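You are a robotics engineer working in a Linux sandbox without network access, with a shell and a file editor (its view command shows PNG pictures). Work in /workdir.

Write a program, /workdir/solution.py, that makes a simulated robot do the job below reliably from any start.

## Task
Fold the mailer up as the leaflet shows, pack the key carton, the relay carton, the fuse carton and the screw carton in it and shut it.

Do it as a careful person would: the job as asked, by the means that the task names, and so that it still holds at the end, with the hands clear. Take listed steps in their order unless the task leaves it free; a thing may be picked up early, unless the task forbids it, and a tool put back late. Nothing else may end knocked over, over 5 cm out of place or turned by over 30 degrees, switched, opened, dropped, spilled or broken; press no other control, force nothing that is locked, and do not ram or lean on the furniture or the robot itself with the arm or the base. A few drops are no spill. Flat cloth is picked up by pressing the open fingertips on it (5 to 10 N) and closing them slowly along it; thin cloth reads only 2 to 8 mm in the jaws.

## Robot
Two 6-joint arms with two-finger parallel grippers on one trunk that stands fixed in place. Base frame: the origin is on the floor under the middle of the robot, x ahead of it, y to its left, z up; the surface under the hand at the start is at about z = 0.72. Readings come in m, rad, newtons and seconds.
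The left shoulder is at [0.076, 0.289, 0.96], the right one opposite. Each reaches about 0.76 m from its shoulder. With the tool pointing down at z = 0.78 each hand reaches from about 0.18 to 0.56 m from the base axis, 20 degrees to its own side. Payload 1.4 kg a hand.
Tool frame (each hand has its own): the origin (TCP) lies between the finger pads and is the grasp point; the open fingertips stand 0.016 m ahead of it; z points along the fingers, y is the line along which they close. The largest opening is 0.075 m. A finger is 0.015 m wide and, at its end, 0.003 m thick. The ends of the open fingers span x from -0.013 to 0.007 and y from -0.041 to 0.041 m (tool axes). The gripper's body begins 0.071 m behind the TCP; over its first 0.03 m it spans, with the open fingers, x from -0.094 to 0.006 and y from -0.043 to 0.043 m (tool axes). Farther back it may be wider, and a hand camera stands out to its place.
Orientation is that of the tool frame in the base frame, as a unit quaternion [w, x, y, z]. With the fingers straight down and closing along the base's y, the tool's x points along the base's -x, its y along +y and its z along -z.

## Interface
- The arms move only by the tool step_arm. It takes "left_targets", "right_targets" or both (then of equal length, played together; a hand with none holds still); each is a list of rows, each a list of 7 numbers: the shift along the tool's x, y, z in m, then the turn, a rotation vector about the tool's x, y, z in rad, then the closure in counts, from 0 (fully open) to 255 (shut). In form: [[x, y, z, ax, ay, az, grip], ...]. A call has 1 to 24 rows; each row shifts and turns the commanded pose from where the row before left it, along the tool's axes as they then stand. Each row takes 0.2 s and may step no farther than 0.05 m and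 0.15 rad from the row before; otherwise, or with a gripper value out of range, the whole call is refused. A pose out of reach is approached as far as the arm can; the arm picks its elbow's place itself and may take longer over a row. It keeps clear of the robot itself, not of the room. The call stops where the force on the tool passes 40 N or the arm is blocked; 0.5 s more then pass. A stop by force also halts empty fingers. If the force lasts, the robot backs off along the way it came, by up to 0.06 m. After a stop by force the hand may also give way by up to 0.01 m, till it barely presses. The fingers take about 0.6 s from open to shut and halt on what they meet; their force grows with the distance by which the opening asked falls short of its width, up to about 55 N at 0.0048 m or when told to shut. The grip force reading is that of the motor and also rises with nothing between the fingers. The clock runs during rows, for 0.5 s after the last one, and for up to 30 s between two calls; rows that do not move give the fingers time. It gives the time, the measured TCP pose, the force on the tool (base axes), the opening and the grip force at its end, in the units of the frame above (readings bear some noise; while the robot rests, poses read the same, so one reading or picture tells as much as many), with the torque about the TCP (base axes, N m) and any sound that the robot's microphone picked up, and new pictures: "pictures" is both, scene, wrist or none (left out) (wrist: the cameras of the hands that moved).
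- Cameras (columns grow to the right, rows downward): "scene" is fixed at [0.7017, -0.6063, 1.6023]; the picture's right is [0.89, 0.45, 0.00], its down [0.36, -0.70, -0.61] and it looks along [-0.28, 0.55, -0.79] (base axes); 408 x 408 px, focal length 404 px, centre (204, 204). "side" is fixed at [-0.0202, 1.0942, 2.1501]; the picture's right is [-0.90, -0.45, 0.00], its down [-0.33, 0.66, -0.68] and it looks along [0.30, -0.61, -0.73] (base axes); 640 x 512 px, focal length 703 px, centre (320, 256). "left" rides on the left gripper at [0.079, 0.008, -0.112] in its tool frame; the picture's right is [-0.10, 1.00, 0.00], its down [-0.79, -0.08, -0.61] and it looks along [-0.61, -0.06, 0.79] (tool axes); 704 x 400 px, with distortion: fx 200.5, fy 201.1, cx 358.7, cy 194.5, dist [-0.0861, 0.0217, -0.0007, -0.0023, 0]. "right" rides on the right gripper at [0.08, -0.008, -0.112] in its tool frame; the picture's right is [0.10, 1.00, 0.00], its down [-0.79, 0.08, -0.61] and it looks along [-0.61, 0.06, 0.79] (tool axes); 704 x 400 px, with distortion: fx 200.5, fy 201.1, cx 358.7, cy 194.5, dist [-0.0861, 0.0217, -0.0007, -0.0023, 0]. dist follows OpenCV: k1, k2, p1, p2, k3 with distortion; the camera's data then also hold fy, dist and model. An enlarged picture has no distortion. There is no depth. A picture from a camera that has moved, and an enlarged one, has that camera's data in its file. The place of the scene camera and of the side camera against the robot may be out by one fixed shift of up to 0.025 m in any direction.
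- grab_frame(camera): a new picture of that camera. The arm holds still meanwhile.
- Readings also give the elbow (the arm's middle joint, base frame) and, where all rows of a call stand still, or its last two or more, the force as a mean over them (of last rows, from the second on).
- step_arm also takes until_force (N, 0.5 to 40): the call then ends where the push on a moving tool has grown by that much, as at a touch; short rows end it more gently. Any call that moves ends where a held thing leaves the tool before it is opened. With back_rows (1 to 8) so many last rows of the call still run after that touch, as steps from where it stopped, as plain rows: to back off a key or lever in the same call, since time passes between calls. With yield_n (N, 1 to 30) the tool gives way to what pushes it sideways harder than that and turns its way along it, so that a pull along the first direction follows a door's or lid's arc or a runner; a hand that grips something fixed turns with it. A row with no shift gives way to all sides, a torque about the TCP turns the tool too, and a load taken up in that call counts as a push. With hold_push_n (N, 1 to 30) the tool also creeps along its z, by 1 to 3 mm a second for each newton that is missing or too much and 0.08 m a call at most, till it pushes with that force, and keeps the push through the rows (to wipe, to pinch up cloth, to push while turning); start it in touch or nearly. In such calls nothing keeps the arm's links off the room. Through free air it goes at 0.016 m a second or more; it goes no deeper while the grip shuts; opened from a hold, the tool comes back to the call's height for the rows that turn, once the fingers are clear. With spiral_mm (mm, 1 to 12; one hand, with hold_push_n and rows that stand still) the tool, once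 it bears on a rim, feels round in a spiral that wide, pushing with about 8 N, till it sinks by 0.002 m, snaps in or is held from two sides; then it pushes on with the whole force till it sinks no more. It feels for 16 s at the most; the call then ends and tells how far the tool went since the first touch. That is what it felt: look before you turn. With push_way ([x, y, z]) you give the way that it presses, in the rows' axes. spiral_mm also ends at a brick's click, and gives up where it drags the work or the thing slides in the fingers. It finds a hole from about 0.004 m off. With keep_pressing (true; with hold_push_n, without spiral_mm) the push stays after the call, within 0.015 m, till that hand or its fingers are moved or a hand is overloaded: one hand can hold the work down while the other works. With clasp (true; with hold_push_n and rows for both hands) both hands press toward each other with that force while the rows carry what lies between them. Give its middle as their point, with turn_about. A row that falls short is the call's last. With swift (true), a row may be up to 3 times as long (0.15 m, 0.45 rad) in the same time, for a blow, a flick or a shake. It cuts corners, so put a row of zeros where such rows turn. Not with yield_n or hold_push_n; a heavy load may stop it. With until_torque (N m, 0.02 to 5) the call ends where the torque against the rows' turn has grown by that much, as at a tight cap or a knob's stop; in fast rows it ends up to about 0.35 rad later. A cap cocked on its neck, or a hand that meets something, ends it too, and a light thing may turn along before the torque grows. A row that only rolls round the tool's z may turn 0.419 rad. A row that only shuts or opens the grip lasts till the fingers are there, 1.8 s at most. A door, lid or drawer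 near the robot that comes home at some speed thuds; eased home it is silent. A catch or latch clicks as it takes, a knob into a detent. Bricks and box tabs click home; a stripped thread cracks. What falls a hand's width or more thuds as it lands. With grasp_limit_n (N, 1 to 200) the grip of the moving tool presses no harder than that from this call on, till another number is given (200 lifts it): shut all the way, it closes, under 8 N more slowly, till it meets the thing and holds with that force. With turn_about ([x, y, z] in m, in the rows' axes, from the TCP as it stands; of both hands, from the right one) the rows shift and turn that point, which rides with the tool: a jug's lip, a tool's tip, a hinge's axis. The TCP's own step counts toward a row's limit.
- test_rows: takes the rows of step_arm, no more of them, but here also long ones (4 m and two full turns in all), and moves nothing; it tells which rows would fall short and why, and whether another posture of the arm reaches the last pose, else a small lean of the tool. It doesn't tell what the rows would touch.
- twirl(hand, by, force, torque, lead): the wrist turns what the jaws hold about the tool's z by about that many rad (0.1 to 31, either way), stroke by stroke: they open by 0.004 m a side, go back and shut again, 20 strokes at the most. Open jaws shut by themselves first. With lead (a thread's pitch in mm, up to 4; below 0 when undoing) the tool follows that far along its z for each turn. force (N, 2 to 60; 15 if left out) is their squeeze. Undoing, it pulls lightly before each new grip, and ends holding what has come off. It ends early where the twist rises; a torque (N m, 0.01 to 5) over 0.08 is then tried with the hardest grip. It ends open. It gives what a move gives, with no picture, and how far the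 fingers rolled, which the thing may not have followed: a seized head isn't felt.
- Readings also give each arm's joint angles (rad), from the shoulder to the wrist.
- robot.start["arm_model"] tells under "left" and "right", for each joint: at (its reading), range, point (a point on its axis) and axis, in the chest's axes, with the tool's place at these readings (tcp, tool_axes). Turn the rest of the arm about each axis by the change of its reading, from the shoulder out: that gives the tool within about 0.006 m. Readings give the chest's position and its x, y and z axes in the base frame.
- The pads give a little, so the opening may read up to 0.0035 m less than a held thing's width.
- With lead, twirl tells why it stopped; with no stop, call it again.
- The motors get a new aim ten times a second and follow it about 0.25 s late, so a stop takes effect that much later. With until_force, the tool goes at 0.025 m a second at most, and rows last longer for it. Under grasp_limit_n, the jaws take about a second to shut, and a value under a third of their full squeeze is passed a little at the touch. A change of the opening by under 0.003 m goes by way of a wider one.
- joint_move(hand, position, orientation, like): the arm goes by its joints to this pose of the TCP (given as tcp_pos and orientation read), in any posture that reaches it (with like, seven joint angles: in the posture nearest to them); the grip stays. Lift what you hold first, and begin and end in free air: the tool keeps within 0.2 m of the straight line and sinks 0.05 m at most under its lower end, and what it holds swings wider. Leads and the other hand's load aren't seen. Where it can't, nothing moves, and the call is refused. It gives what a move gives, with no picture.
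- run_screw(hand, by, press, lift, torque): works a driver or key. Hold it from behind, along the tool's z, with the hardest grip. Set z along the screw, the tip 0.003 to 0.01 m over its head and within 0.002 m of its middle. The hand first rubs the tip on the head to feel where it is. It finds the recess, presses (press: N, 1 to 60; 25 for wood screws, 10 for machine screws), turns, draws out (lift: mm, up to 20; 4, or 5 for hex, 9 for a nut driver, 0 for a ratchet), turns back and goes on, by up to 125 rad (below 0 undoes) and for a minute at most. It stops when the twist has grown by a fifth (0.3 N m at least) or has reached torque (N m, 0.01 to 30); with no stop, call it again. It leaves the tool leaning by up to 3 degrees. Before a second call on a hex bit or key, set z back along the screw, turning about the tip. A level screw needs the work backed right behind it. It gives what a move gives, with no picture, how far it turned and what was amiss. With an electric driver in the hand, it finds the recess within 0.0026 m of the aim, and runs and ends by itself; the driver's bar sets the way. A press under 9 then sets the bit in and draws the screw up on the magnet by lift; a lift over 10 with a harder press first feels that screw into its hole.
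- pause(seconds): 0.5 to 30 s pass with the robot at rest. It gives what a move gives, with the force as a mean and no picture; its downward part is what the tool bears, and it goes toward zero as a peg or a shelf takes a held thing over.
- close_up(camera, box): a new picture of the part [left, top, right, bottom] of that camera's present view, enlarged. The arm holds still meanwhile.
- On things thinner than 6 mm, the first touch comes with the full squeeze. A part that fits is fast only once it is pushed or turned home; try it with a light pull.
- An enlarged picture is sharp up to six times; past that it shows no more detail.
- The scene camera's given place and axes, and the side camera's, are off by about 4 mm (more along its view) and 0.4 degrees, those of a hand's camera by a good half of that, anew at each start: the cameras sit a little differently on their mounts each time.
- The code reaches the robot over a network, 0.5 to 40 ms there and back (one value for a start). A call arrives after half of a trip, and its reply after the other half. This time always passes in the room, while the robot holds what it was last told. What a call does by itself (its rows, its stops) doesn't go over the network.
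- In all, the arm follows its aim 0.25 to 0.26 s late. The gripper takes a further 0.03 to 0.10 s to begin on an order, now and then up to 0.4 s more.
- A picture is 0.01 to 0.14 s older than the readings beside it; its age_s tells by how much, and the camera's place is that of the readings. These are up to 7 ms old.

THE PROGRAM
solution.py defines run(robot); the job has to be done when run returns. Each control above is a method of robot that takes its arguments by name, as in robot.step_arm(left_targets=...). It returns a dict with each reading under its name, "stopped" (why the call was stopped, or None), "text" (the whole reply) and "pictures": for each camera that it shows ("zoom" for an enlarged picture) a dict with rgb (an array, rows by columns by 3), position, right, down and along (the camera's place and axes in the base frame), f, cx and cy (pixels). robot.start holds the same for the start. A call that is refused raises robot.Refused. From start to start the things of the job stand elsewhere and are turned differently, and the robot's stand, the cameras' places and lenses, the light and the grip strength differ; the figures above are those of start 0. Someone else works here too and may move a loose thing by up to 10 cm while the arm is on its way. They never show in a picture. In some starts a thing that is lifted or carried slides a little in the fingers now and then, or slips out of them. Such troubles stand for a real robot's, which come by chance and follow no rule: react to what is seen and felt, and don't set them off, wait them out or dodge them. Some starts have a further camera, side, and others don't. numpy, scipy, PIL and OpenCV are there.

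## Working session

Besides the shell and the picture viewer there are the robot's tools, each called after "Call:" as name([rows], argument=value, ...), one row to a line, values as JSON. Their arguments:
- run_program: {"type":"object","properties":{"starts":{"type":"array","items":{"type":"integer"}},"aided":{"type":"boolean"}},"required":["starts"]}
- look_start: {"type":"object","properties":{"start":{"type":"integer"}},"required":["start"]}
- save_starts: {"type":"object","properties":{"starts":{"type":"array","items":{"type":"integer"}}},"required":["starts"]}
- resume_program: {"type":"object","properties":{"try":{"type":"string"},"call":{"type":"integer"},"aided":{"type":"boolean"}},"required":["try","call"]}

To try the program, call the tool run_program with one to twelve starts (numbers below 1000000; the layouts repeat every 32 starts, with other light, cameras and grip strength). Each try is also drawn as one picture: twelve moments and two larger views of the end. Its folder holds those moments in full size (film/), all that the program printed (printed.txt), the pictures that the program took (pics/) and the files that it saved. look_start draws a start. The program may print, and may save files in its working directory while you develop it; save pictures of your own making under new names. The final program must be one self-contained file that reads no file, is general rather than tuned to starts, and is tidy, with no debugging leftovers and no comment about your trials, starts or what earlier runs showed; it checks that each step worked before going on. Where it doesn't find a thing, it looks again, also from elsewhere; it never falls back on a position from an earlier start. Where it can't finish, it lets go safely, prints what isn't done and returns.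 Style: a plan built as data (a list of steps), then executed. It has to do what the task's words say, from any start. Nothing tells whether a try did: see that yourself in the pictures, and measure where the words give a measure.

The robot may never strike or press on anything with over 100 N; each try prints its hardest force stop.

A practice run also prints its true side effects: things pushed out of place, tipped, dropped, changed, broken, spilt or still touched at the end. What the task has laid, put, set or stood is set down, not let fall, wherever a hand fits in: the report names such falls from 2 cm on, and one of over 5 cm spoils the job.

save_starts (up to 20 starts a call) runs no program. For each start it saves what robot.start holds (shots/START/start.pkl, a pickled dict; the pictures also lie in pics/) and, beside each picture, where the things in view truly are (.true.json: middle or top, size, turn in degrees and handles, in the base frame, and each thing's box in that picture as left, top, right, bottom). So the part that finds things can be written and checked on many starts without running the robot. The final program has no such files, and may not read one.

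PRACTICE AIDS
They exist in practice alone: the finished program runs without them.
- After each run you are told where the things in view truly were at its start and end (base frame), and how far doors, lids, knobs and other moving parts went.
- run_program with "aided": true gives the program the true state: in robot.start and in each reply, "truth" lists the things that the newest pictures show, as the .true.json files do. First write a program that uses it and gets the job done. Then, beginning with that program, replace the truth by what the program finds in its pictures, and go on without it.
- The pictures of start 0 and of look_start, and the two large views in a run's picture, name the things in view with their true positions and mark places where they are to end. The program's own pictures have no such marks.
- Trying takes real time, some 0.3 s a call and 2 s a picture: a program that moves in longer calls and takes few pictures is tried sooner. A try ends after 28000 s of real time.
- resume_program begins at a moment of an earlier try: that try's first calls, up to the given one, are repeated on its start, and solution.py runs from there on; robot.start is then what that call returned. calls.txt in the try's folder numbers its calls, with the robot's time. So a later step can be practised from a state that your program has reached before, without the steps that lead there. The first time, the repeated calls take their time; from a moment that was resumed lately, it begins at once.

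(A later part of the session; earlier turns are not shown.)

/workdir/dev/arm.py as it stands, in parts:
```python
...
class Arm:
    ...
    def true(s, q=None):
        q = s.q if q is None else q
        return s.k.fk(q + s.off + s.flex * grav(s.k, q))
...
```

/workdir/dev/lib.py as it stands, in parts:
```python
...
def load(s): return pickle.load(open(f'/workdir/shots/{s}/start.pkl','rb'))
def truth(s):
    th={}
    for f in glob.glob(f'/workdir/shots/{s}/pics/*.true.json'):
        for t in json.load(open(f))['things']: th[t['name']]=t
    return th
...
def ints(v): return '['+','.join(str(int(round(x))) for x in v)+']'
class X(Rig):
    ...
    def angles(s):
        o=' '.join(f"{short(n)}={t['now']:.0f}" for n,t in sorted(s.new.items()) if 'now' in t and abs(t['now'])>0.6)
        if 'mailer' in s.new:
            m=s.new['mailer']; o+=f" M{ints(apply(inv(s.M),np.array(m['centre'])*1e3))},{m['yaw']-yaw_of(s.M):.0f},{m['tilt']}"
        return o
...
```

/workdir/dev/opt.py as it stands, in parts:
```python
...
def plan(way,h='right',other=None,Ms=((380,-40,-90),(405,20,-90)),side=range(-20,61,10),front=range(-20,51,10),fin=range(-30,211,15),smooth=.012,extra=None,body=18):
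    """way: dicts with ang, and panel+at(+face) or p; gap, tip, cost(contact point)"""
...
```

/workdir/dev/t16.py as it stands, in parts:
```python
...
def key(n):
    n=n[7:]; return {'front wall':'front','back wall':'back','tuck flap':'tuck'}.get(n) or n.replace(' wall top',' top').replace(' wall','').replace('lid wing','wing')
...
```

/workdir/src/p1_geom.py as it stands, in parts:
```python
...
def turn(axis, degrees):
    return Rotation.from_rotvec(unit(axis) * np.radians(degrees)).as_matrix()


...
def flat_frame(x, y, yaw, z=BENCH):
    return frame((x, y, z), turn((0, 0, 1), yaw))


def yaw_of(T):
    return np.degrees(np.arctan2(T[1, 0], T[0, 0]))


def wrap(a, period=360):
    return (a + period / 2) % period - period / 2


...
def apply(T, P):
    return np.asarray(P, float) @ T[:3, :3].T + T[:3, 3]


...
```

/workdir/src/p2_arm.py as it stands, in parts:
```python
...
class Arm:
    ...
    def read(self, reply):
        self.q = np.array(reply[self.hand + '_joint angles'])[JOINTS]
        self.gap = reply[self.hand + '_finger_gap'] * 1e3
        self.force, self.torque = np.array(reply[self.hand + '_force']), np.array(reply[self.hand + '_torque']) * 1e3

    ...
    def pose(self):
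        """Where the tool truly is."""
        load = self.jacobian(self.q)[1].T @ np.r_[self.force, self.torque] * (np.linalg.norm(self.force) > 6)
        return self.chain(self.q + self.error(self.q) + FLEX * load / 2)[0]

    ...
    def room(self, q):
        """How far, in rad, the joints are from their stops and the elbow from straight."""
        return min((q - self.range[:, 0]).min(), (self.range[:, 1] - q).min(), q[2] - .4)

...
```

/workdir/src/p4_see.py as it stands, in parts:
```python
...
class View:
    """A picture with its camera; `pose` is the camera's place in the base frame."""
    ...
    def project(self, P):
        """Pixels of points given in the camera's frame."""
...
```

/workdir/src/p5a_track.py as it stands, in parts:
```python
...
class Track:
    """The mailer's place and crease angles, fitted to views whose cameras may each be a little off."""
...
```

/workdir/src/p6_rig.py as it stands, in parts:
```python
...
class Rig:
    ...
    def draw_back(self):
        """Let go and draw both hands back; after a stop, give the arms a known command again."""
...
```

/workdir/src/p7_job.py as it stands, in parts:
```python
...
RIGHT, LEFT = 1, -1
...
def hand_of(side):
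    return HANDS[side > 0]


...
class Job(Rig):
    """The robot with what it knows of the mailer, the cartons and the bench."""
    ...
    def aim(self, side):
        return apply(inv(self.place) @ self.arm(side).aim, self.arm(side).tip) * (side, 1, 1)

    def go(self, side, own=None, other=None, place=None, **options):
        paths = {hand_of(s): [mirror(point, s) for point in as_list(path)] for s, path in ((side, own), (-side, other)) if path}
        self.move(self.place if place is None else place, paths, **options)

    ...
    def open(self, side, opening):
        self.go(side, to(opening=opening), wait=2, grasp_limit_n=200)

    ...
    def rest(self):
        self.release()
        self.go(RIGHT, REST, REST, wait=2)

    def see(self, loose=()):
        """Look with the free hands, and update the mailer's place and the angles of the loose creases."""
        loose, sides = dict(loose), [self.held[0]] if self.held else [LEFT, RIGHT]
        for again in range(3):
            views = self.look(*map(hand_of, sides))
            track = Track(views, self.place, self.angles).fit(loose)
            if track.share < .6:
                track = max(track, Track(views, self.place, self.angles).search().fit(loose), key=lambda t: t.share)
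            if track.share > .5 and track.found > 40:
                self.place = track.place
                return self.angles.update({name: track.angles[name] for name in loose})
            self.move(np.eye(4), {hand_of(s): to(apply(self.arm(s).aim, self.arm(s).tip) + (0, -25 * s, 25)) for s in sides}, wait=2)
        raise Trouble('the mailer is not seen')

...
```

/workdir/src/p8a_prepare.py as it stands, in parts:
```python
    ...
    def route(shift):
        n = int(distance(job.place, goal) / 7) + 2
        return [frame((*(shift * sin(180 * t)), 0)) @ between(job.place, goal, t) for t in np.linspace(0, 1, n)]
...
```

```bash
cd /workdir; cat src/p8d_shut.py src/p9_plan.py; cat dev/lib.py dev/dry2.py dev/show.sh dev/t16.py
```

```text
# ---------------------------------------------------------------- steps: shutting it

WING_PINCH = (54, 60, 121)


def on_wing(angle, force=0, depth=0, out=0, **more):
    """One finger behind the wing, the other behind the lid."""
    (p, axes), R = on('right wing', (134.4, 182.4, -depth), {'back': 90, 'right wing': angle}), stance(52, 0, 0)
    opening = (42 * sin(angle) + 14) * (angle > 0)
    return to(p - R[:, 2] * out, R, axes[:, 2] * force, opening, (1, -opening / 2, 16), **more)


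def pinch_wing(job, side):
    """With the other hand holding the front wall, fold a wing in and squeeze it flat on the lid."""
    take_front(job, -side, 68, 34, 200)
    job.go(side, [to((230, 20, 150), stance(30, 0, 45), opening=0, tip=TIP), on_wing(0, 0, 22, 50), on_wing(0, 0, 22)], to(push=(0, 0, -10)), wait=2)
    job.go(side, [on_wing(*point) for point in ((0, 0, 12), (15, 1.5, 8), (30, 2, 6), (50, 2.3, 4), (70, 2.5, 2), (90, 2.5),
                                                (105, 2.5), (120, 2), (135, 1), (150,), (163,))], speed=8, wait=2)
    job.go(side, to(WING_PINCH, tip=TIP))
    job.grip(side, 200)
    job.go(side, to(), wait=3)
    if not 4.5 < job.arm(side).gap < 12:
        raise Trouble('the wing is not between the fingers')


def leave_wing(job, side):
    job.go(side, [on_wing(angle) for angle in (150, 135, 120, 100, 80)] + [on_wing(75, out=70, speed=25)], speed=12)


def fold_wing(job, side):
    name = f'{hand_of(side)} wing'
    pinch_wing(job, side)
    leave_wing(job, side)
    job.go(side, REST)
    leave_front(job, -side)
    job.rest()
    job.see({'lid': (-20, 25), name: (0, 130)})
    job.expect(name, 87, 125)


def caging(lid, squeeze=5, swing=2):
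    """One finger keeps the tuck flap bent while the other lies on the lid."""
    forward = max(0, lid - 32)
    slant, R = lid - forward, stance(np.interp(lid, (0, 40), (10, 0)), forward, 180)
    opening = 35 * (cos(slant + 22) + sin(slant + 22) * sin(slant) / cos(slant)) + 3
    p, axes = on('tuck', (35, 279.1, 0), {'back': 90, 'lid': lid, 'tuck': 112})
    return to(p, R, axes[:, 2] * squeeze - swing * np.array([0, cos(lid), sin(lid)]), opening, (1, opening / 2, 16))


def fold_tuck(job):
    """While the left hand keeps the lid by its wing, bend the tuck flap over and keep it so."""
    def behind(angle, radius, force=0, way=0):
        return to((30, 61.5 - radius * sin(angle), 182.6 + radius * cos(angle)), stance(*lookup(((0, 20, 12), (90, 10, 5)), angle), 180),
                  (0, -force * cos(way), -force * sin(way)), 54, (1, 27, 16))
    pinch_wing(job, LEFT)
    leave_front(job, RIGHT)
    job.go(RIGHT, [to((150, 0, 265), stance(20, 15, 150), opening=54, tip=TIP), behind(-12, 84), behind(-24, 48)], to(WING_PINCH), wait=2)
    angle, force, radius = -15, 4, 43
    for _ in range(18):
        job.go(RIGHT, behind(min(angle + 14, 106), radius, force, angle + 8), to(WING_PINCH, push=(0, force * cos(angle + 8), 0)), speed=8, wait=2)
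        ahead, above = 61.5 + 2 * (job.tip(LEFT)[1] - 60) - job.tip(RIGHT)[1], job.tip(RIGHT)[2] - 182.6
        last, angle = angle, np.degrees(np.arctan2(ahead, above))
        if angle > 102:
            break
        force, radius = min(force + (angle - last < 7), 9), np.clip(radius + .6 * (42 - np.hypot(ahead, above)), 36, 56)
    else:
        raise Trouble('the tuck flap does not bend')
    job.go(RIGHT, caging(0), to(WING_PINCH), speed=6, wait=2)
    leave_wing(job, LEFT)


def swing_lid(job):
    """With a left fingertip on the side wall, swing the lid down till the tuck flap is behind the front wall."""
    def pin(z, force=0, x=101, **more):
        return to((x, -5, z), stance(42, 0, 10), (0, 0, -force), opening=0, tip=(3, 0, 16), **more)

    def polar(p):
        return np.hypot(p[1] - 61.5, p[2] - 62.9), np.degrees(np.arctan2(61.5 - p[1], p[2] - 62.9))
    job.go(LEFT, [pin(100, x=150), pin(80, speed=15), pin(72, speed=6)], wait=3)
    job.steer(LEFT, [pin(72)])
    job.go(LEFT, [pin(67, 2, speed=3), pin(66, 15)], wait=3)
    (radius, start), lid, squeeze, swing = polar(caging(0)['p']), 0, 4, 2
    for _ in range(22):
        job.go(RIGHT, caging(min(lid + 9, 70), squeeze, swing), speed=5, wait=2)
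        reach, angle = polar(job.tip(RIGHT))
        gain, lid = angle - start - lid, angle - start
        if lid > 68:
            return
        squeeze = np.clip(squeeze + .25 * (reach - radius), 1, 9)
        swing = np.clip(swing + .6 * (gain < min(5, 68 - lid + gain)) - .6 * (gain > 11), 0, 6)
    raise Trouble('the lid does not come down')


def press_lid(job):
    def on_lid(angle, force, forward=0, opening=OPEN):
        p, axes = on('lid', (35, 206, 0), {'back': 90, 'lid': angle})
        return to(p, stance(0, forward, 180), axes[:, 2] * force, opening, (1, -opening / 2, 16))
    job.go(RIGHT, [on_lid(71, 3, 22, 48), on_lid(72, 4, 8, 60), on_lid(74, 5, 0, 72)], speed=5, spin=.08, wait=2)
    job.go(RIGHT, [on_lid(80, 6), on_lid(87, 7), on_lid(91, 12)], speed=5, wait=3)
    job.relax(LEFT)
    job.go(RIGHT, [on_lid(88, 0), to((90, -20, 140), speed=12)], [to((101, -5, 68)), to((150, -5, 120), speed=12)], speed=5)
    job.rest()
    job.angles.update({'lid': 90, 'tuck': 90, 'left wing': 90, 'right wing': 90})
    job.see({'lid': (0, 95)})
    job.expect('lid', 86, 96)


# ---------------------------------------------------------------- the plan

Step = namedtuple('Step', 'title action arguments back', defaults=((), 0))
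TRIES = 3
PLAN = [
    Step('find the mailer and the cartons', survey),
    Step('choose the working place', plan_route),
    *[Step(f'clear the way of the {name} carton', clear, (name,)) for name in CARTONS],
    Step('slide the blank to the working place', slide),
    Step('fold the front wall up', fold_front),
    Step('lift the back wall', start_back),
    Step('fold the back wall up', fold_back),
    Step('bring the mailer within reach of both hands', carry, (STATION,)),
    *[Step(f'fold the {hand_of(side)} {wall} ear in', fold_ear, (side, wall)) for side in (RIGHT, LEFT) for wall in ('back', 'front')],
    Step('square the front wall', square_front),
    Step('square the back wall', square_back),
    *[Step(f'fold the {hand_of(side)} side wall up and lock it', fold_side, (side,)) for side in (RIGHT, LEFT)],
    Step('bring the box in front of the robot', carry, (PACKING,)),
    *[Step(f'pack the {name} carton', pack, (name,)) for name in CARTONS],
    Step('fold the right wing', fold_wing, (RIGHT,)),
    Step('fold the left wing and the tuck flap', fold_tuck),
    Step('swing the lid down', swing_lid, back=1),
    Step('press the lid shut', press_lid, back=2)]


def run(robot):
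    job, done, failures = Job(robot), 0, Counter()
    while done < len(PLAN):
        step = PLAN[done]
        try:
            step.action(job, *step.arguments)
            done += 1
        except (Trouble, robot.Refused) as trouble:
            print(f'Could not {step.title}: {trouble}')
            job.draw_back()
            return
    print('The mailer is folded, packed and shut.')
import sys,glob,pickle,time,json
for _f in sorted(glob.glob('/workdir/src/p*.py')): exec(compile(open(_f).read(),_f,'exec'),globals())
np.set_printoptions(precision=2, suppress=True, linewidth=200)
def load(s): return pickle.load(open(f'/workdir/shots/{s}/start.pkl','rb'))
def truth(s):
    th={}
    for f in glob.glob(f'/workdir/shots/{s}/pics/*.true.json'):
        for t in json.load(open(f))['things']: th[t['name']]=t
    return th
def grid(ims,cols,name='/workdir/v/a.png',sc=1):
    H=max(i.shape[0] for i in ims); W=max(i.shape[1] for i in ims); o=np.zeros((H*((len(ims)+cols-1)//cols),W*cols,3),np.uint8)
    for k,i in enumerate(ims): o[k//cols*H:k//cols*H+i.shape[0],k%cols*W:k%cols*W+i.shape[1]]=i
    if sc!=1: o=cv2.resize(o,None,fx=sc,fy=sc,interpolation=cv2.INTER_AREA)
    cv2.imwrite(name,o[:,:,::-1])
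def short(n):
    S={'mailer front wall':'F','mailer back wall':'B','mailer lid':'lid','mailer tuck flap':'tuck'}
    return S.get(n) or ''.join(w[0] for w in n.split()[1:])
def ints(v): return '['+','.join(str(int(round(x))) for x in v)+']'
class X(Rig):
    flat=NAMES; ang={}
    def __init__(s,robot,state=None):
        s.full=open('full.txt','w'); s.out=open('log.txt','w'); s.robot=robot
        if state:
            s.__dict__.update(pickle.load(open(state,'rb'))); return
        s.calls=0; s.th={}; s.new={}; Rig.__init__(s,robot); s.note(robot.start)
        s.cams={k:View(v) for k,v in robot.start['pictures'].items() if k not in HANDS}
        s.start=[n for n in range(32) if np.abs(np.array(truth(n)['mailer']['centre'])-s.th['mailer']['centre']).max()<.0015][0] if s.th else None
    def p(s,*a): print(*a,file=s.out,flush=True)
    def note(s,r):
        s.full.write(r['text']+'\n\n'); s.full.flush(); s.r=r
        if r.get('truth'): s.new={t['name']:t for t in r['truth']}; s.th.update(s.new)
    def call(s,c,**k):
        s.calls+=1; r=Rig.call(s,c,**k); s.note(r); return r
    def save(s,name=None):
        for c in s.cams.values(): c.rgb=c.image=None
        pickle.dump({k:v for k,v in s.__dict__.items() if k not in('full','out','robot','r')},open(f'c{s.calls}.st','wb'))
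    def calib(s):
        st=s.robot.start; V=[View(p,s.arms.get(n)) for n,p in st['pictures'].items()]; M,_=find_blank(V); sights=[]
        def add(V,M):
            for v in V:
                if v.arm:
                    T,info,n=fit_flat(v,find_blank([v],M)[0])
                    if n>100: sights.append((v,T,info))
                    else: s.p('few',n)
        add(V,M); M,e=calibrate(s.arms,sights,M); c=flat_frame(np.clip(M[0,3],350,400),np.clip(M[1,3],-120,0),0)
        for a in s.arms.values(): a.restart(st)
        for dx,dy,z,tilt,tow,fin in((-20,150,130,0,0,90),(50,160,100,25,20,120),(-30,140,70,10,45,45),(10,150,70,30,90,10)):
            ok=s.move(c,{h:to((dx,-a.side*dy,z),leaning(tilt,tow*a.side,fin*a.side)) for h,a in s.arms.items()},wait=2)
            if not ok: s.p('calib move failed',s.r['text'][:300])
            add(s.look(*HANDS),M)
        M,e=calibrate(s.arms,sights,M); s.M=M; m=s.th['mailer']
        s.p('cal',round(e,2),ints(M[:2,3]-np.array(m['centre'][:2])*1e3),round(yaw_of(M)-m['yaw'],1),*[f"off{ints(a.offset*1e3)} g{ints(a.gain*1e3)}" for a in s.arms.values()])
        for a in s.arms.values(): a.aim=a.pose()
        pickle.dump(sights,open('sights.pkl','wb'))
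    def tip(s,h,T=None):
        a=s.arms[h]; return apply(inv(s.M)@(a.pose() if T is None else T),a.tip)
    def go(s,L=None,R=None,tag='',**k):
        P={h:p for h,p in zip(HANDS,(L,R)) if p is not None}; ok=s.move(s.M,P,**k); r=s.r; o=f"#{s.calls} {tag} "
        for h in P:
            a=s.arms[h]; o+=f"{h[0].upper()}{ints(s.tip(h))} e{ints(s.tip(h)-s.tip(h,a.aim))} F{ints(s.M[:3,:3].T@a.force)} "
            if a.room(a.goal)<.03: o+=f'!!room{a.goal} '
            if abs(a.gap-a.opening)>1.5: o+=f"gap{a.gap:.1f} "
        if r['stopped']: o+='STOP '+r['stopped'][11:90]
        extra=[l for l in r['text'].split('\n') if not l.startswith(('left_','right_','t:','chest','stopped','stops so')) and 'joints allow' not in l]
        if extra: o+=' | '+' '.join(extra)[:300]
        s.p(o); s.save(); return ok
    def angles(s):
        o=' '.join(f"{short(n)}={t['now']:.0f}" for n,t in sorted(s.new.items()) if 'now' in t and abs(t['now'])>0.6)
        if 'mailer' in s.new:
            m=s.new['mailer']; o+=f" M{ints(apply(inv(s.M),np.array(m['centre'])*1e3))},{m['yaw']-yaw_of(s.M):.0f},{m['tilt']}"
        return o
    def wz(s,name,h,box=(200,40,520,280)):
        r=s.call('close_up',camera=h,box=list(box)); cv2.imwrite(name+'.png',r['pictures']['zoom']['rgb'][:,:,::-1]); s.p('   ',name,s.angles()); s.save()
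    def pic(s,name,h):
        v=s.look(h)[0]; cv2.imwrite(name+'.png',v.rgb[:,:,::-1]); s.p('   ',name,s.angles()); pickle.dump((v,s.M,s.new,{k:(a.pose(),a.gap) for k,a in s.arms.items()}),open(name+'.view','wb')); return v
    def zoom(s,name,p=(0,0,30),half=60,cam='scene'):
        c=s.cams[cam]; u=c.project(apply(inv(c.pose)@s.M,p)); s.wz(name,cam,[int(u[0]-half),int(u[1]-half),int(u[0]+half),int(u[1]+half)])
    def setM(s):
        m=s.th['mailer']; s.M=flat_frame(*np.array(m['centre'][:2])*1e3,m['yaw'])
"""Plays the plan with ideal arms; reports reach per step."""
import sys; sys.path.insert(0,'/workdir/dev')
import lib
from lib import *
import multiprocessing as mp
cv2.setNumThreads(1)
def callers():
    f=sys._getframe(); o={}
    while f: o.setdefault(f.f_code.co_name,f); f=f.f_back
    return o
class R_:
    class Refused(Exception): pass
class Dry(Job):
    def __init__(s,n):
        r=R_(); r.start=load(n); Job.__init__(s,r); th=truth(n); m=th['mailer']; s.place=flat_frame(*np.array(m['centre'][:2])*1e3,m['yaw']); s.worst=[]; s.t=0; s.log=[]; s.trace=[]
        s.cartons={k:flat_frame(*np.array(th[k+' carton']['centre'][:2])*1e3,th[k+' carton']['yaw']) for k in CARTONS}
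        s.bench=Bench([View(p) for p in r.start['pictures'].values()],footprint(s.place)+[rectangle(T,CARTONS[k][0]+30,CARTONS[k][1]+30) for k,T in s.cartons.items()])
        for a in s.arms.values():
            a.command=(lambda T,push,a=a,f=a.command: s.cmd(a,f,T,push))
    def cmd(s,a,f,T,push):
        c=f(T,push); cam=apply(c,(86,0,-117)); plat=(cam[0]-190)/200 if 735<cam[2]<880 else 1; miss=a.solve(T,a.goal)[1]
        room=a.room(a.goal) if miss<1 else -1
        s.trace.append((a.hand,T,a.opening,s.place,dict(s.angles)))
        if min(room,plat)<.1:
            fs=[v for k,v in callers().items() if 'p8' in v.f_code.co_filename or k=='one']; s.worst.append((round(min(room,plat),2),a.hand[0]+'P'*int(plat<room),f'{fs[0].f_code.co_name}:{fs[0].f_lineno}'))
        return c
    def call(s,c,**k):
        s.t+=.6+.2*len(k.get('left_targets',k.get('right_targets',[]))); C=callers(); s.clicks+=1
        for h,a in s.arms.items():
            a.q=a.goal.copy(); a.force=np.zeros(3)
            if h+'_targets' in k:
                a.gap=a.opening
                if a.opening==0:
                    for n,g in(('take_front',2),('pinch_up',60),('seat_side',9),('pinch_wing',7),('pick',0),('transfer',0)):
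                        if n in C: a.gap=g or C[n].f_locals['width']-1.5; break
        return dict(stopped=None,text='')
    def see(s,loose=()): s.t+=2
    def see_closely(s,side): return s.place
    def expect(s,n,lo,hi): s.angles[n]=30 if lo==20 else 90
lib.see_carton=lambda job,side,name,T,span=0:T
def one(n):
    j=Dry(n); o=f'{n} edge{j.bench.edge:.0f}'; t0=time.time()
    for a,side in((j.arms['left'],-1),(j.arms['right'],1)): j.go(side,to(LOOKOUTS[1][0],leaning(*LOOKOUTS[1][1]),tip=TIP),place=ROOM)
    for k,st in enumerate(PLAN[1:last],1):
        j.worst=[]; was={k:v for k,v in j.cartons.items()}
        try: st.action(j,*st.arguments)
        except Trouble as e: o+=f' [{st.title}: {e}]'; break
        if st.action is plan_route: o+=f' st{ints(j.route[-1][:2,3])}'
        if st.action is clear and was[st.arguments[0]] is not j.cartons[st.arguments[0]]: o+=f' {st.arguments[0][0]}{ints(j.cartons[st.arguments[0]][:2,3])}'
        if j.worst: o+=f' {k}:'+','.join(map(str,min(j.worst)))
    return o+f' t={j.t:.0f} cpu{time.time()-t0:.0f}'
if __name__=='__main__':
    last=int(sys.argv[1]); print('\n'.join(mp.Pool(2).map(one,eval(sys.argv[2]))))
#!/bin/bash
cd /workdir; n=$(ls runs | sort -n | tail -1 | cut -d_ -f1)
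for r in runs/${n}_*; do echo "== $r"; sed -E 's/[lr](iw|ow|wt|be|fe)=(8[6-9]|9[0-3]) ?//g' $r/log.txt; grep -A12 Traceback $r/printed.txt | tail -8; done
[ -n "$1" ] && python3 dev/mont.py "$1" ${2:-3} ${3:-0.7} $(ls -d runs/${n}_start${4}* | head -1)
exit 0
from lib import *
def key(n):
    n=n[7:]; return {'front wall':'front','back wall':'back','tuck flap':'tuck'}.get(n) or n.replace(' wall top',' top').replace(' wall','').replace('lid wing','wing')
def draw(t,k=0,chosen=None):
    v=t.views[k]; im=(255*(v.rgb/255.)**.75).astype(np.uint8); o=Outline(v,t.poses()[k],t.angles,np.ones(len(NAMES),bool)); m,w=o.offsets(3)
    for u,c,mm,ww in zip(o.u,o.on_card,m,w): cv2.circle(im,tuple(np.round(u).astype(int)),1,((0,255,255) if c else (0,255,0)) if ww>.05 and abs(mm)<1.6 else (255,0,0),-1)
    return im
if __name__=='__main__':
    ims=[]
    for f in sorted(glob.glob('/workdir/runs/*/*.view'))[::3]:
        v,M,th,_=pickle.load(open(f,'rb')); tr={key(k):t['now'] for k,t in th.items() if 'now' in t}
        t0=time.time(); t=Track([v],M,dict.fromkeys(NAMES[1:],0.)|tr).fit({'front':(-5,120),'right inner':(-10,90)})
        print(f[14:],round(time.time()-t0,1),t.found,round(t.share,2),np.round(untwist(inv(M)@t.place)[[0,1,5]]*(1,1,57),1),{k:(round(tr[k]),round(a)) for k,a in t.angles.items() if k in tr and abs(a-tr[k])>2}); ims.append(draw(t))
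    grid(ims[:9],3,sc=.8)
```

```bash
cd /workdir; cat solution.py | head -30; ls runs/073_start28 | head -20; head -5 runs/073_start28/calls.txt; cat dev/mont.py; python3 - <<'E'
import json,glob
t=json.load(open(sorted(glob.glob('/workdir/shots/28/pics/*scene.true.json'))[0]))
print(t.keys())
for x in t['things']: print({k:v for k,v in x.items() if k!='box'})
E
du -sh runs; df -h . | tail -1
```

```text
import sys; sys.path.insert(0,'/workdir/dev')
from ops import *
def run(robot):
    x=resume(robot,'072',290); follow(x)
    pin(x,-1,'p'); close(x,1,'q'); press(x,1,'r')
    x.call('pause',seconds=10); x.zoom('s',(0,20,60),70)
c291.st
c292.st
c293.st
c294.st
c295.st
c296.st
c297.st
c298.st
c299.st
c300.st
c301.st
c302.st
c303.st
c304.st
c305.st
c306.st
c307.st
c308.st
c309.st
c310.st
1 4.3 s step_arm
2 4.3 s grab_frame
3 4.3 s grab_frame
4 6.7 s step_arm
5 6.7 s grab_frame
import sys,glob,cv2,numpy as np,os
# usage: mont.py pattern cols scale [rundir]
pat=sys.argv[1]; cols=int(sys.argv[2]); sc=float(sys.argv[3])
run=sys.argv[4] if len(sys.argv)>4 else max(glob.glob('/workdir/runs/*'),key=lambda p:int(os.path.basename(p).split('_')[0]))
fs=sum([sorted(glob.glob(run+'/'+p)) for p in pat.split(',')],[])
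ims=[]
for f in fs:
    im=cv2.imread(f); im=(255*(im/255.)**0.8).astype(np.uint8); im=cv2.resize(im,None,fx=sc,fy=sc,interpolation=cv2.INTER_AREA if sc<1 else cv2.INTER_CUBIC)
    cv2.putText(im,os.path.basename(f)[:-4],(3,14),0,0.5,(0,255,255),1); ims.append(im)
hh=ims[0].shape[0]; ims=[cv2.resize(i,None,fx=min(1,ims[0].shape[1]*1.4/i.shape[1]),fy=min(1,ims[0].shape[1]*1.4/i.shape[1]),interpolation=cv2.INTER_AREA) for i in ims]
H=max(i.shape[0] for i in ims); W=max(i.shape[1] for i in ims)
o=np.zeros((H*((len(ims)+cols-1)//cols),W*cols,3),np.uint8)
for k,i in enumerate(ims): o[k//cols*H:k//cols*H+i.shape[0],k%cols*W:k%cols*W+i.shape[1]]=i
cv2.imwrite('/workdir/v/a.png',o); print(run,len(ims),o.shape)
dict_keys(['time_s', 'things'])
{'name': 'mailer', 'centre': [0.373, -0.12, 0.721], 'size': [0.206, 0.123, 0.003], 'yaw': -91.0, 'tilt': 0, 'foot_top_z': [0.72, 0.723]}
{'name': 'key carton', 'centre': [0.305, 0.154, 0.728], 'size': [0.138, 0.024, 0.016], 'yaw': -101.0, 'tilt': 0, 'foot_top_z': [0.72, 0.736]}
{'name': 'mailer inside', 'top': [0.377, -0.12, 0.723], 'size': [0.162, 0.096], 'yaw': -91.0}
{'name': 'relay carton', 'centre': [0.5, 0.094, 0.73], 'size': [0.05, 0.036, 0.021], 'yaw': -6.0, 'tilt': 0, 'foot_top_z': [0.72, 0.741]}
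{'name': 'fuse carton', 'centre': [0.466, -0.332, 0.728], 'size': [0.042, 0.03, 0.016], 'yaw': -17.0, 'tilt': 0, 'foot_top_z': [0.72, 0.736]}
{'name': 'screw carton', 'centre': [0.334, -0.416, 0.728], 'size': [0.046, 0.034, 0.016], 'yaw': -169.0, 'tilt': 0, 'foot_top_z': [0.72, 0.736]}
{'name': 'mailer left front ear', 'centre': [0.283, 0.009, 0.721], 'handles': [[0.288, 0.031, 0.721]], 'moves': 'turns', 'axis': [1.0, -0.02, 0.0], 'pivot': [0.281, -0.019, 0.721], 'now': -0.0, 'shut_open': [90.0, 0.0]}
{'name': 'mailer left outer wall', 'centre': [0.375, 0.015, 0.721], 'moves': 'turns', 'axis': [1.0, -0.02, 0.0], 'pivot': [0.375, -0.017, 0.721], 'now': 0.0, 'shut_open': [90.0, 0.0]}
{'name': 'mailer left wall top', 'centre': [0.376, 0.05, 0.721], 'moves': 'turns', 'axis': [1.0, -0.02, 0.0], 'pivot': [0.376, 0.046, 0.721], 'now': 0.0, 'shut_open': [90.0, 0.0]}
{'name': 'mailer right front ear', 'centre': [0.28, -0.246, 0.721], 'handles': [[0.283, -0.268, 0.721]], 'moves': 'turns', 'axis': [-1.0, 0.02, 0.0], 'pivot': [0.278, -0.218, 0.721], 'now': -0.0, 'shut_open': [90.0, 0.0]}
{'name': 'mailer front wall', 'centre': [0.28, -0.119, 0.721], 'moves': 'turns', 'axis': [0.02, 1.0, 0.0], 'pivot': [0.312, -0.119, 0.721], 'now': 0.0, 'shut_open': [90.0, 0.0]}
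{'name': 'mailer right outer wall', 'centre': [0.371, -0.255, 0.721], 'moves': 'turns', 'axis': [-1.0, 0.02, 0.0], 'pivot': [0.372, -0.223, 0.721], 'now': 0.0, 'shut_open': [90.0, 0.0]}
{'name': 'mailer left inner wall', 'centre': [0.376, 0.084, 0.721], 'handles': [[0.377, 0.107, 0.721]], 'moves': 'turns', 'axis': [1.0, -0.02, 0.0], 'pivot': [0.376, 0.053, 0.721], 'now': 0.0, 'shut_open': [90.0, 0.0]}
{'name': 'mailer right wall top', 'centre': [0.371, -0.29, 0.721], 'moves': 'turns', 'axis': [-1.0, 0.02, 0.0], 'pivot': [0.371, -0.286, 0.721], 'now': 0.0, 'shut_open': [90.0, 0.0]}
{'name': 'mailer right inner wall', 'centre': [0.37, -0.324, 0.721], 'handles': [[0.37, -0.347, 0.721]], 'moves': 'turns', 'axis': [-1.0, 0.02, 0.0], 'pivot': [0.371, -0.293, 0.721], 'now': 0.0, 'shut_open': [90.0, 0.0]}
{'name': 'mailer right back ear', 'centre': [0.463, -0.249, 0.721], 'handles': [[0.459, -0.271, 0.721]], 'moves': 'turns', 'axis': [-1.0, 0.02, 0.0], 'pivot': [0.465, -0.221, 0.721], 'now': 0.0, 'shut_open': [90.0, 0.0]}
2.4G	runs
/dev/vda        252G  4.0G   78G   5% /
```

```bash
cd /workdir; cat > src/p9_plan.py <<'E'


# ---------------------------------------------------------------- the plan

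Step = namedtuple('Step', 'title action arguments back', defaults=((), 0))
TRIES = 3
PLAN = [
    Step('find the mailer and the cartons', survey),
    Step('choose the working place', plan_route),
    *[Step(f'clear the way of the {name} carton', clear, (name,)) for name in CARTONS],
    Step('slide the blank to the working place', slide),
    Step('fold the front wall up', fold_front),
    Step('lift the back wall', start_back),
    Step('fold the back wall up', fold_back),
    Step('bring the mailer within reach of both hands', carry, (STATION,)),
    *[Step(f'fold the {hand_of(side)} {wall} ear in', fold_ear, (side, wall)) for side in (RIGHT, LEFT) for wall in ('back', 'front')],
    Step('square the front wall', square_front),
    Step('square the back wall', square_back),
    *[Step(f'fold the {hand_of(side)} side wall up and lock it', fold_side, (side,)) for side in (RIGHT, LEFT)],
    Step('bring the box in front of the robot', carry, (PACKING,)),
    *[Step(f'pack the {name} carton', pack, (name,)) for name in CARTONS],
    Step('fold the right wing', fold_wing, (RIGHT,)),
    Step('fold the left wing and the tuck flap', fold_tuck),
    Step('swing the lid down', swing_lid, back=1),
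    Step('press the lid shut', press_lid, back=2)]


def execute(job, plan, done=0):
    """Do the steps in turn. After a failure the hands let go, and the work resumes `back` steps earlier."""
    failures, troubles = Counter(), (Trouble, job.robot.Refused)
    while done < len(plan):
        step = plan[done]
        try:
            step.action(job, *step.arguments)
            done += 1
        except troubles as trouble:
            print(f'Could not {step.title}: {trouble}')
            failures[done] += 1
            try:
                job.recover()
            except troubles as trouble:
                print(f'Could not get the hands clear: {trouble}')
                failures[done] = TRIES
            if failures[done] >= TRIES:
                break
            done -= step.back
    return plan[done:]


def run(robot):
    left = execute(Job(robot), PLAN)
    print('Not done: ' + '; '.join(step.title for step in left) if left else 'The mailer is folded, packed and shut.')
E
python3 - <<'E'
import re
p='/workdir/src/p7_job.py'; s=open(p).read()
s=s.replace('''    def see(self, loose=()):''','''    def recover(self):
        self.held = None
        self.draw_back()
        if self.place is not None:
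            self.go(RIGHT, *(to((*self.aim(side)[:2], max(self.aim(side)[2], 130))) for side in (RIGHT, LEFT)), speed=20)
            self.rest()

    def see(self, loose=()):''')
open(p,'w').write(s)
E
cat > dev/over.py <<'E'
"""Dev overlay: logs, records views, saves states, resumes."""
import sys,os; sys.path.insert(0,'/workdir/dev')
import lib
from lib import *
from t16 import key
import traceback
def where():
    f=sys._getframe(); o=[]
    while f:
        if '/src/p8' in f.f_code.co_filename: o.append(f'{f.f_code.co_name}:{f.f_lineno}')
        f=f.f_back
    return o[0] if o else '-'
def SH(n): return {'front':'F','back':'B','lid':'lid','tuck':'tuck'}.get(n) or ''.join(w[0] for w in n.split())
def tframe(t): return flat_frame(*np.array(t['centre'][:2])*1e3,t['yaw'],z=t['foot_top_z'][0]*1e3)
class Dev(Job):
    def __init__(s,robot,fix=True):
        s.robot=robot; s.full=open('full.txt','w'); s.out=open('log.txt','w'); s.tr=open('trace.txt','w'); s.step=0; s.r=robot.start
        if robot.start['t']>0:
            me=np.r_[robot.start['t']/50,robot.start['left_joint angles'],robot.start['right_joint angles']]
            c=[(round(np.abs(np.array(k)-me).max(),3),-int(f.split('/')[3][:3]),f) for f in glob.glob('/workdir/runs/*/s*.key') for k in [json.load(open(f))]]
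            d,_,f=min(c); s.__dict__.update(pickle.load(open(f[:-3]+'st','rb'))); s.p('resumed',f[14:],d)
        else:
            s.calls=0; s.th={}; s.new={}; Job.__init__(s,robot); s.note(robot.start)
        s.fix=fix; s.line=''
    def p(s,*a): print(*a,file=s.out,flush=True); print('>>',*a,file=s.tr,flush=True)
    def note(s,r):
        s.full.write(f'#{s.calls} '+r['text']+'\n\n'); s.full.flush(); s.r=r
        if r.get('truth') and r.get('pictures'): s.new.update({t['name']:t for t in r['truth']}); s.th.update(s.new)
    def call(s,c,**k):
        if c=='step_arm': s.new={}
        try: r=Job.call(s,c,**k)
        except s.robot.Refused as e: s.p('  REFUSED',where(),str(e)[:200]); raise
        s.calls+=1; s.note(r)
        if 'left_tcp_pos' in r: s.key=[r['t']/50,*r['left_joint angles'],*r['right_joint angles']]
        return r
    def move(s,place,paths,**k):
        try: Job.move(s,place,paths,**k)
        finally:
            M=np.eye(4) if s.place is None else s.place; o=f"#{s.calls} {s.r.get('t',0):.0f}s {where()} "
            for h in paths:
                a=s.arms[h]; t=apply(inv(M)@a.pose(),a.tip); o+=f"{h[0].upper()}{ints(t)} e{ints(t-apply(inv(M)@a.aim,a.tip))} F{ints(M[:3,:3].T@a.force)} "
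                if a.room(a.goal)<.03: o+=f'!!room{a.goal} '
                if abs(a.gap-a.opening)>1.5: o+=f"gap{a.gap:.1f} "
            extra=[l for l in s.r['text'].split('\n') if not l.startswith(('left_','right_','t:','chest','stopped','stops so')) and 'joints allow' not in l]
            if s.r.get('stopped'): o+='STOP '+s.r['stopped'][:150]
            if extra: o+=' | '+' '.join(extra)[:200]
            print(o,file=s.tr,flush=True)
            if 'STOP' in o or '!!' in o or (extra and 'click' not in o): s.p('  '+o)
    def look(s,*c):
        V=Job.look(s,*c)
        for v in V: v.call=s.calls; v.th=dict(s.new)
        s.last=V; return V
    def dump(s,name,obj):
        def lean(v):
            w=object.__new__(View); w.__dict__.update(v.__dict__); w.image=None; w.arm=None; return w
        obj=dict(obj); obj['views']=[lean(v) for v in obj['views']]; pickle.dump(obj,open(f'{name}{s.calls:03d}.pk','wb'))
    def truths(s): return {key(k):t['now'] for k,t in s.new.items() if 'now' in t and k.startswith('mailer')}
    def off(s):
        if 'mailer' not in s.new: return ''
        d=inv(tframe(s.new['mailer']))@s.place; return f" d{ints(d[:2,3])},{yaw_of(d):.1f}"+(f" tilt{s.new['mailer']['tilt']}" if s.new['mailer']['tilt'] else '')
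    def see(s,loose=()):
        P,A,err=s.place,dict(s.angles),None; c0=s.calls
        try: Job.see(s,loose)
        except Trouble as e: err=e
        tr=s.truths(); d=inv(P)@s.place; s.dump('see',dict(views=s.last,place=P,angles=A,loose=dict(loose),truth=tr,after=s.place,mailer=s.new.get('mailer')))
        o=f"  see#{s.calls} {TR[0].share:.2f}/{TR[0].found:.0f}{'+'*(s.calls-c0>2)} mv{ints(d[:2,3])},{yaw_of(d):.1f}{s.off()} "
        for n in dict(loose):
            o+=f"{SH(n)}{s.angles[n]:.0f}"+(f"({tr[n]:.0f})" if n in tr and abs(tr[n]-s.angles[n])>2 else '')+' '
            if s.fix and n in tr and abs(tr[n]-s.angles[n])>6: s.angles[n]=tr[n]; o+='OVR '
        o+=' '.join(f"[{SH(n)}{t:.0f}]" for n,t in tr.items() if n not in dict(loose) and abs(t-s.angles[n])>6)
        s.p(o)
        if err: raise err
    def save(s):
        json.dump(s.key,open(f's{s.calls}.key','w'))
        pickle.dump({k:v for k,v in s.__dict__.items() if k not in('full','out','tr','robot','r','last')},open(f's{s.calls}.st','wb'))
    def zoom(s,name,cam='scene',p=(0,0,30),half=70):
        c=s.cam; u=c.project(apply(inv(c.pose)@s.place,p)); r=s.call('close_up',camera=cam,box=[int(u[0]-half),int(u[1]-half),int(u[0]+half),int(u[1]+half)])
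        cv2.imwrite(name+'.png',r['pictures']['zoom']['rgb'][:,:,::-1])
TR=[None]
_fit=Track.fit
def fit(t,loose): TR[0]=t; return _fit(t,loose)
Track.fit=fit
def cerr(job,name,T):
    t=job.new.get(name+' carton') or job.th.get(name+' carton')
    if T is None or t is None: return 'None' if T is None else ints(T[:2,3])
    return f"{ints(T[:2,3])} d{ints(T[:2,3]-np.array(t['centre'][:2])*1e3)},{wrap(yaw_of(T)-t['yaw'],180):.0f}"+(f" tilt{t['tilt']}" if t['tilt'] else '')
_see_carton,_locate=lib.see_carton,lib.locate
def see_carton(job,side,name,T,*a):
    R=_see_carton(job,side,name,T,*a); job.dump('car',dict(views=job.last,name=name,T=T,a=a,R=R)); job.p(f'  {where()}#{job.calls} {name[0]} {cerr(job,name,R)}'); return R
def locate(job,name,views=()):
    if views and name=='key': job.dump('sur',dict(views=views,th=job.th,place=job.place))
    T=_locate(job,name,views); job.p(f'  locate {name[0]} {cerr(job,name,T)}')
    t=job.th.get(name+' carton')
    if job.fix and t and np.linalg.norm(T[:2,3]-np.array(t['centre'][:2])*1e3)>35: job.p('  OVR'); return tframe(t)
    return T
lib.see_carton,lib.locate=see_carton,locate
def devrun(robot,last=99,fix=True,tries=2,skip=()):
    job=Dev(robot,fix); lib.TRIES=tries
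    if not hasattr(job,'cam'): job.cam=View(robot.start['pictures']['scene']); job.cam.rgb=job.cam.image=None
    def wrapped(k,st):
        def act(job,*a):
            job.step=k; c=job.calls; t0=time.process_time()
            if k in skip: return
            if c: job.save()
            print(f'== {k} {st.title}',file=job.tr)
            try: st.action(job,*a)
            except (Trouble,robot.Refused) as e:
                job.p(f'{k} {st.action.__name__}{a} #{c}-{job.calls} FAIL {str(e)[:150]}')
                if job.place is not None: job.zoom(f'z{job.calls:03d}',half=90); job.p('   ',' '.join(f'{SH(n)}{t:.0f}' for n,t in job.truths().items() if abs(t)>2),job.off())
                raise
            if job.calls>c: job.p(f"{k} {st.action.__name__} #{c} {job.key[0]*50:.0f}s"+(job.off() if k==0 else '')+(f' cpu{time.process_time()-t0:.0f}' if time.process_time()-t0>8 else ''))
            if st.action is plan_route: job.p(f'  edge{job.bench.edge:.0f} goal{ints(job.route[-1][:2,3])}')
        return st._replace(action=act)
    try: left=execute(job,[wrapped(k,st) for k,st in enumerate(PLAN[:last+1])],job.step)
    except Exception: job.p(traceback.format_exc()[-900:]); return job
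    if not left and last<len(PLAN)-1: job.step=last+1; job.save()
    job.p('END',len(left),job.calls); return job
E
cat > solution.py <<'E'
import sys; sys.path.insert(0,'/workdir/dev')
from over import *
def run(robot):
    job=devrun(robot,last=1,tries=1)
    pickle.dump(job.bench,open('bench.pk','wb'))
E
python3 -c "import solution"; cat > dev/show.sh <<'E'
#!/bin/bash
cd /workdir; n=$(ls runs | sort -n | tail -1 | cut -d_ -f1)
for r in runs/${n}_*; do echo "== $r"; cat $r/log.txt; grep -A12 Traceback $r/printed.txt | tail -8; done
[ -n "$1" ] && python3 dev/mont.py "$1" ${2:-3} ${3:-0.7} $(ls -d runs/${n}_start${4}* | head -1)
exit 0
E
python3 - <<'E'
import sys; sys.path.insert(0,'/workdir/dev')
from lib import *
for n in range(32):
    t=truth(n); print(n,' '.join(k[0]+ints(np.array(t[k+' carton']['centre'][:2])*1e3)+str(int(t[k+' carton']['yaw'])) for k in CARTONS))
E
```

```text
0 k[341,182]-53 r[410,356]-89 f[385,-458]119 s[531,-413]86
1 k[300,309]-125 r[448,264]140 f[485,-236]113 s[416,-372]98
2 k[356,396]75 r[433,379]-93 f[554,-282]-125 s[263,-300]67
3 k[454,414]159 r[420,281]-128 f[438,-319]115 s[549,-362]-89
4 k[417,318]-143 r[530,238]-26 f[547,-324]35 s[354,-480]-142
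5 k[309,294]22 r[504,346]106 f[380,-411]61 s[438,-315]-149
6 k[561,252]180 r[445,270]63 f[384,-325]-68 s[448,-250]-49
7 k[401,208]-137 r[229,207]-106 f[340,-528]-3 s[334,-367]134
8 k[381,209]-159 r[285,107]-124 f[358,-458]35 s[452,-430]23
9 k[542,422]176 r[501,269]-124 f[354,-376]100 s[357,-265]-111
10 k[373,353]-39 r[602,263]-55 f[545,-371]-46 s[380,-424]-112
11 k[425,284]-48 r[312,328]-141 f[194,-284]-58 s[458,-278]-100
12 k[496,143]-125 r[604,156]-108 f[513,-479]66 s[486,-406]-165
13 k[421,237]179 r[447,384]56 f[406,-322]-26 s[342,-473]38
14 k[450,291]-67 r[344,449]-92 f[516,-300]78 s[293,-396]-24
15 k[498,245]-33 r[553,352]73 f[618,-274]-126 s[532,-245]-4
16 k[437,283]-136 r[386,440]-121 f[222,-281]85 s[350,-352]46
17 k[226,393]-128 r[368,312]15 f[271,-353]94 s[394,-310]10
18 k[381,232]-131 r[352,69]161 f[233,-535]101 s[265,-446]13
19 k[485,213]-36 r[337,259]22 f[282,-428]-152 s[415,-309]166
20 k[508,243]-76 r[382,231]-84 f[470,-378]-160 s[551,-341]103
21 k[500,276]86 r[599,249]66 f[357,-466]-148 s[562,-324]14
22 k[324,315]-84 r[470,214]-179 f[320,-379]5 s[441,-327]173
23 k[434,208]2 r[483,127]-94 f[299,-467]-60 s[480,-444]113
24 k[337,386]-5 r[296,287]67 f[255,-370]136 s[275,-276]-2
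25 k[372,345]-117 r[558,313]-175 f[379,-254]-26 s[494,-337]-73
26 k[499,452]132 r[342,319]-81 f[426,-242]-170 s[311,-264]-131
27 k[485,297]101 r[398,259]90 f[338,-397]-48 s[555,-352]-123
28 k[305,154]-101 r[500,94]-6 f[466,-332]-17 s[334,-416]-169
29 k[363,286]148 r[222,209]162 f[329,-36]135 s[231,-270]50
30 k[440,340]25 r[248,287]-4 f[397,-369]-143 s[254,-314]-155
31 k[276,223]-45 r[402,260]-152 f[230,-289]-128 s[379,-490]-132
```

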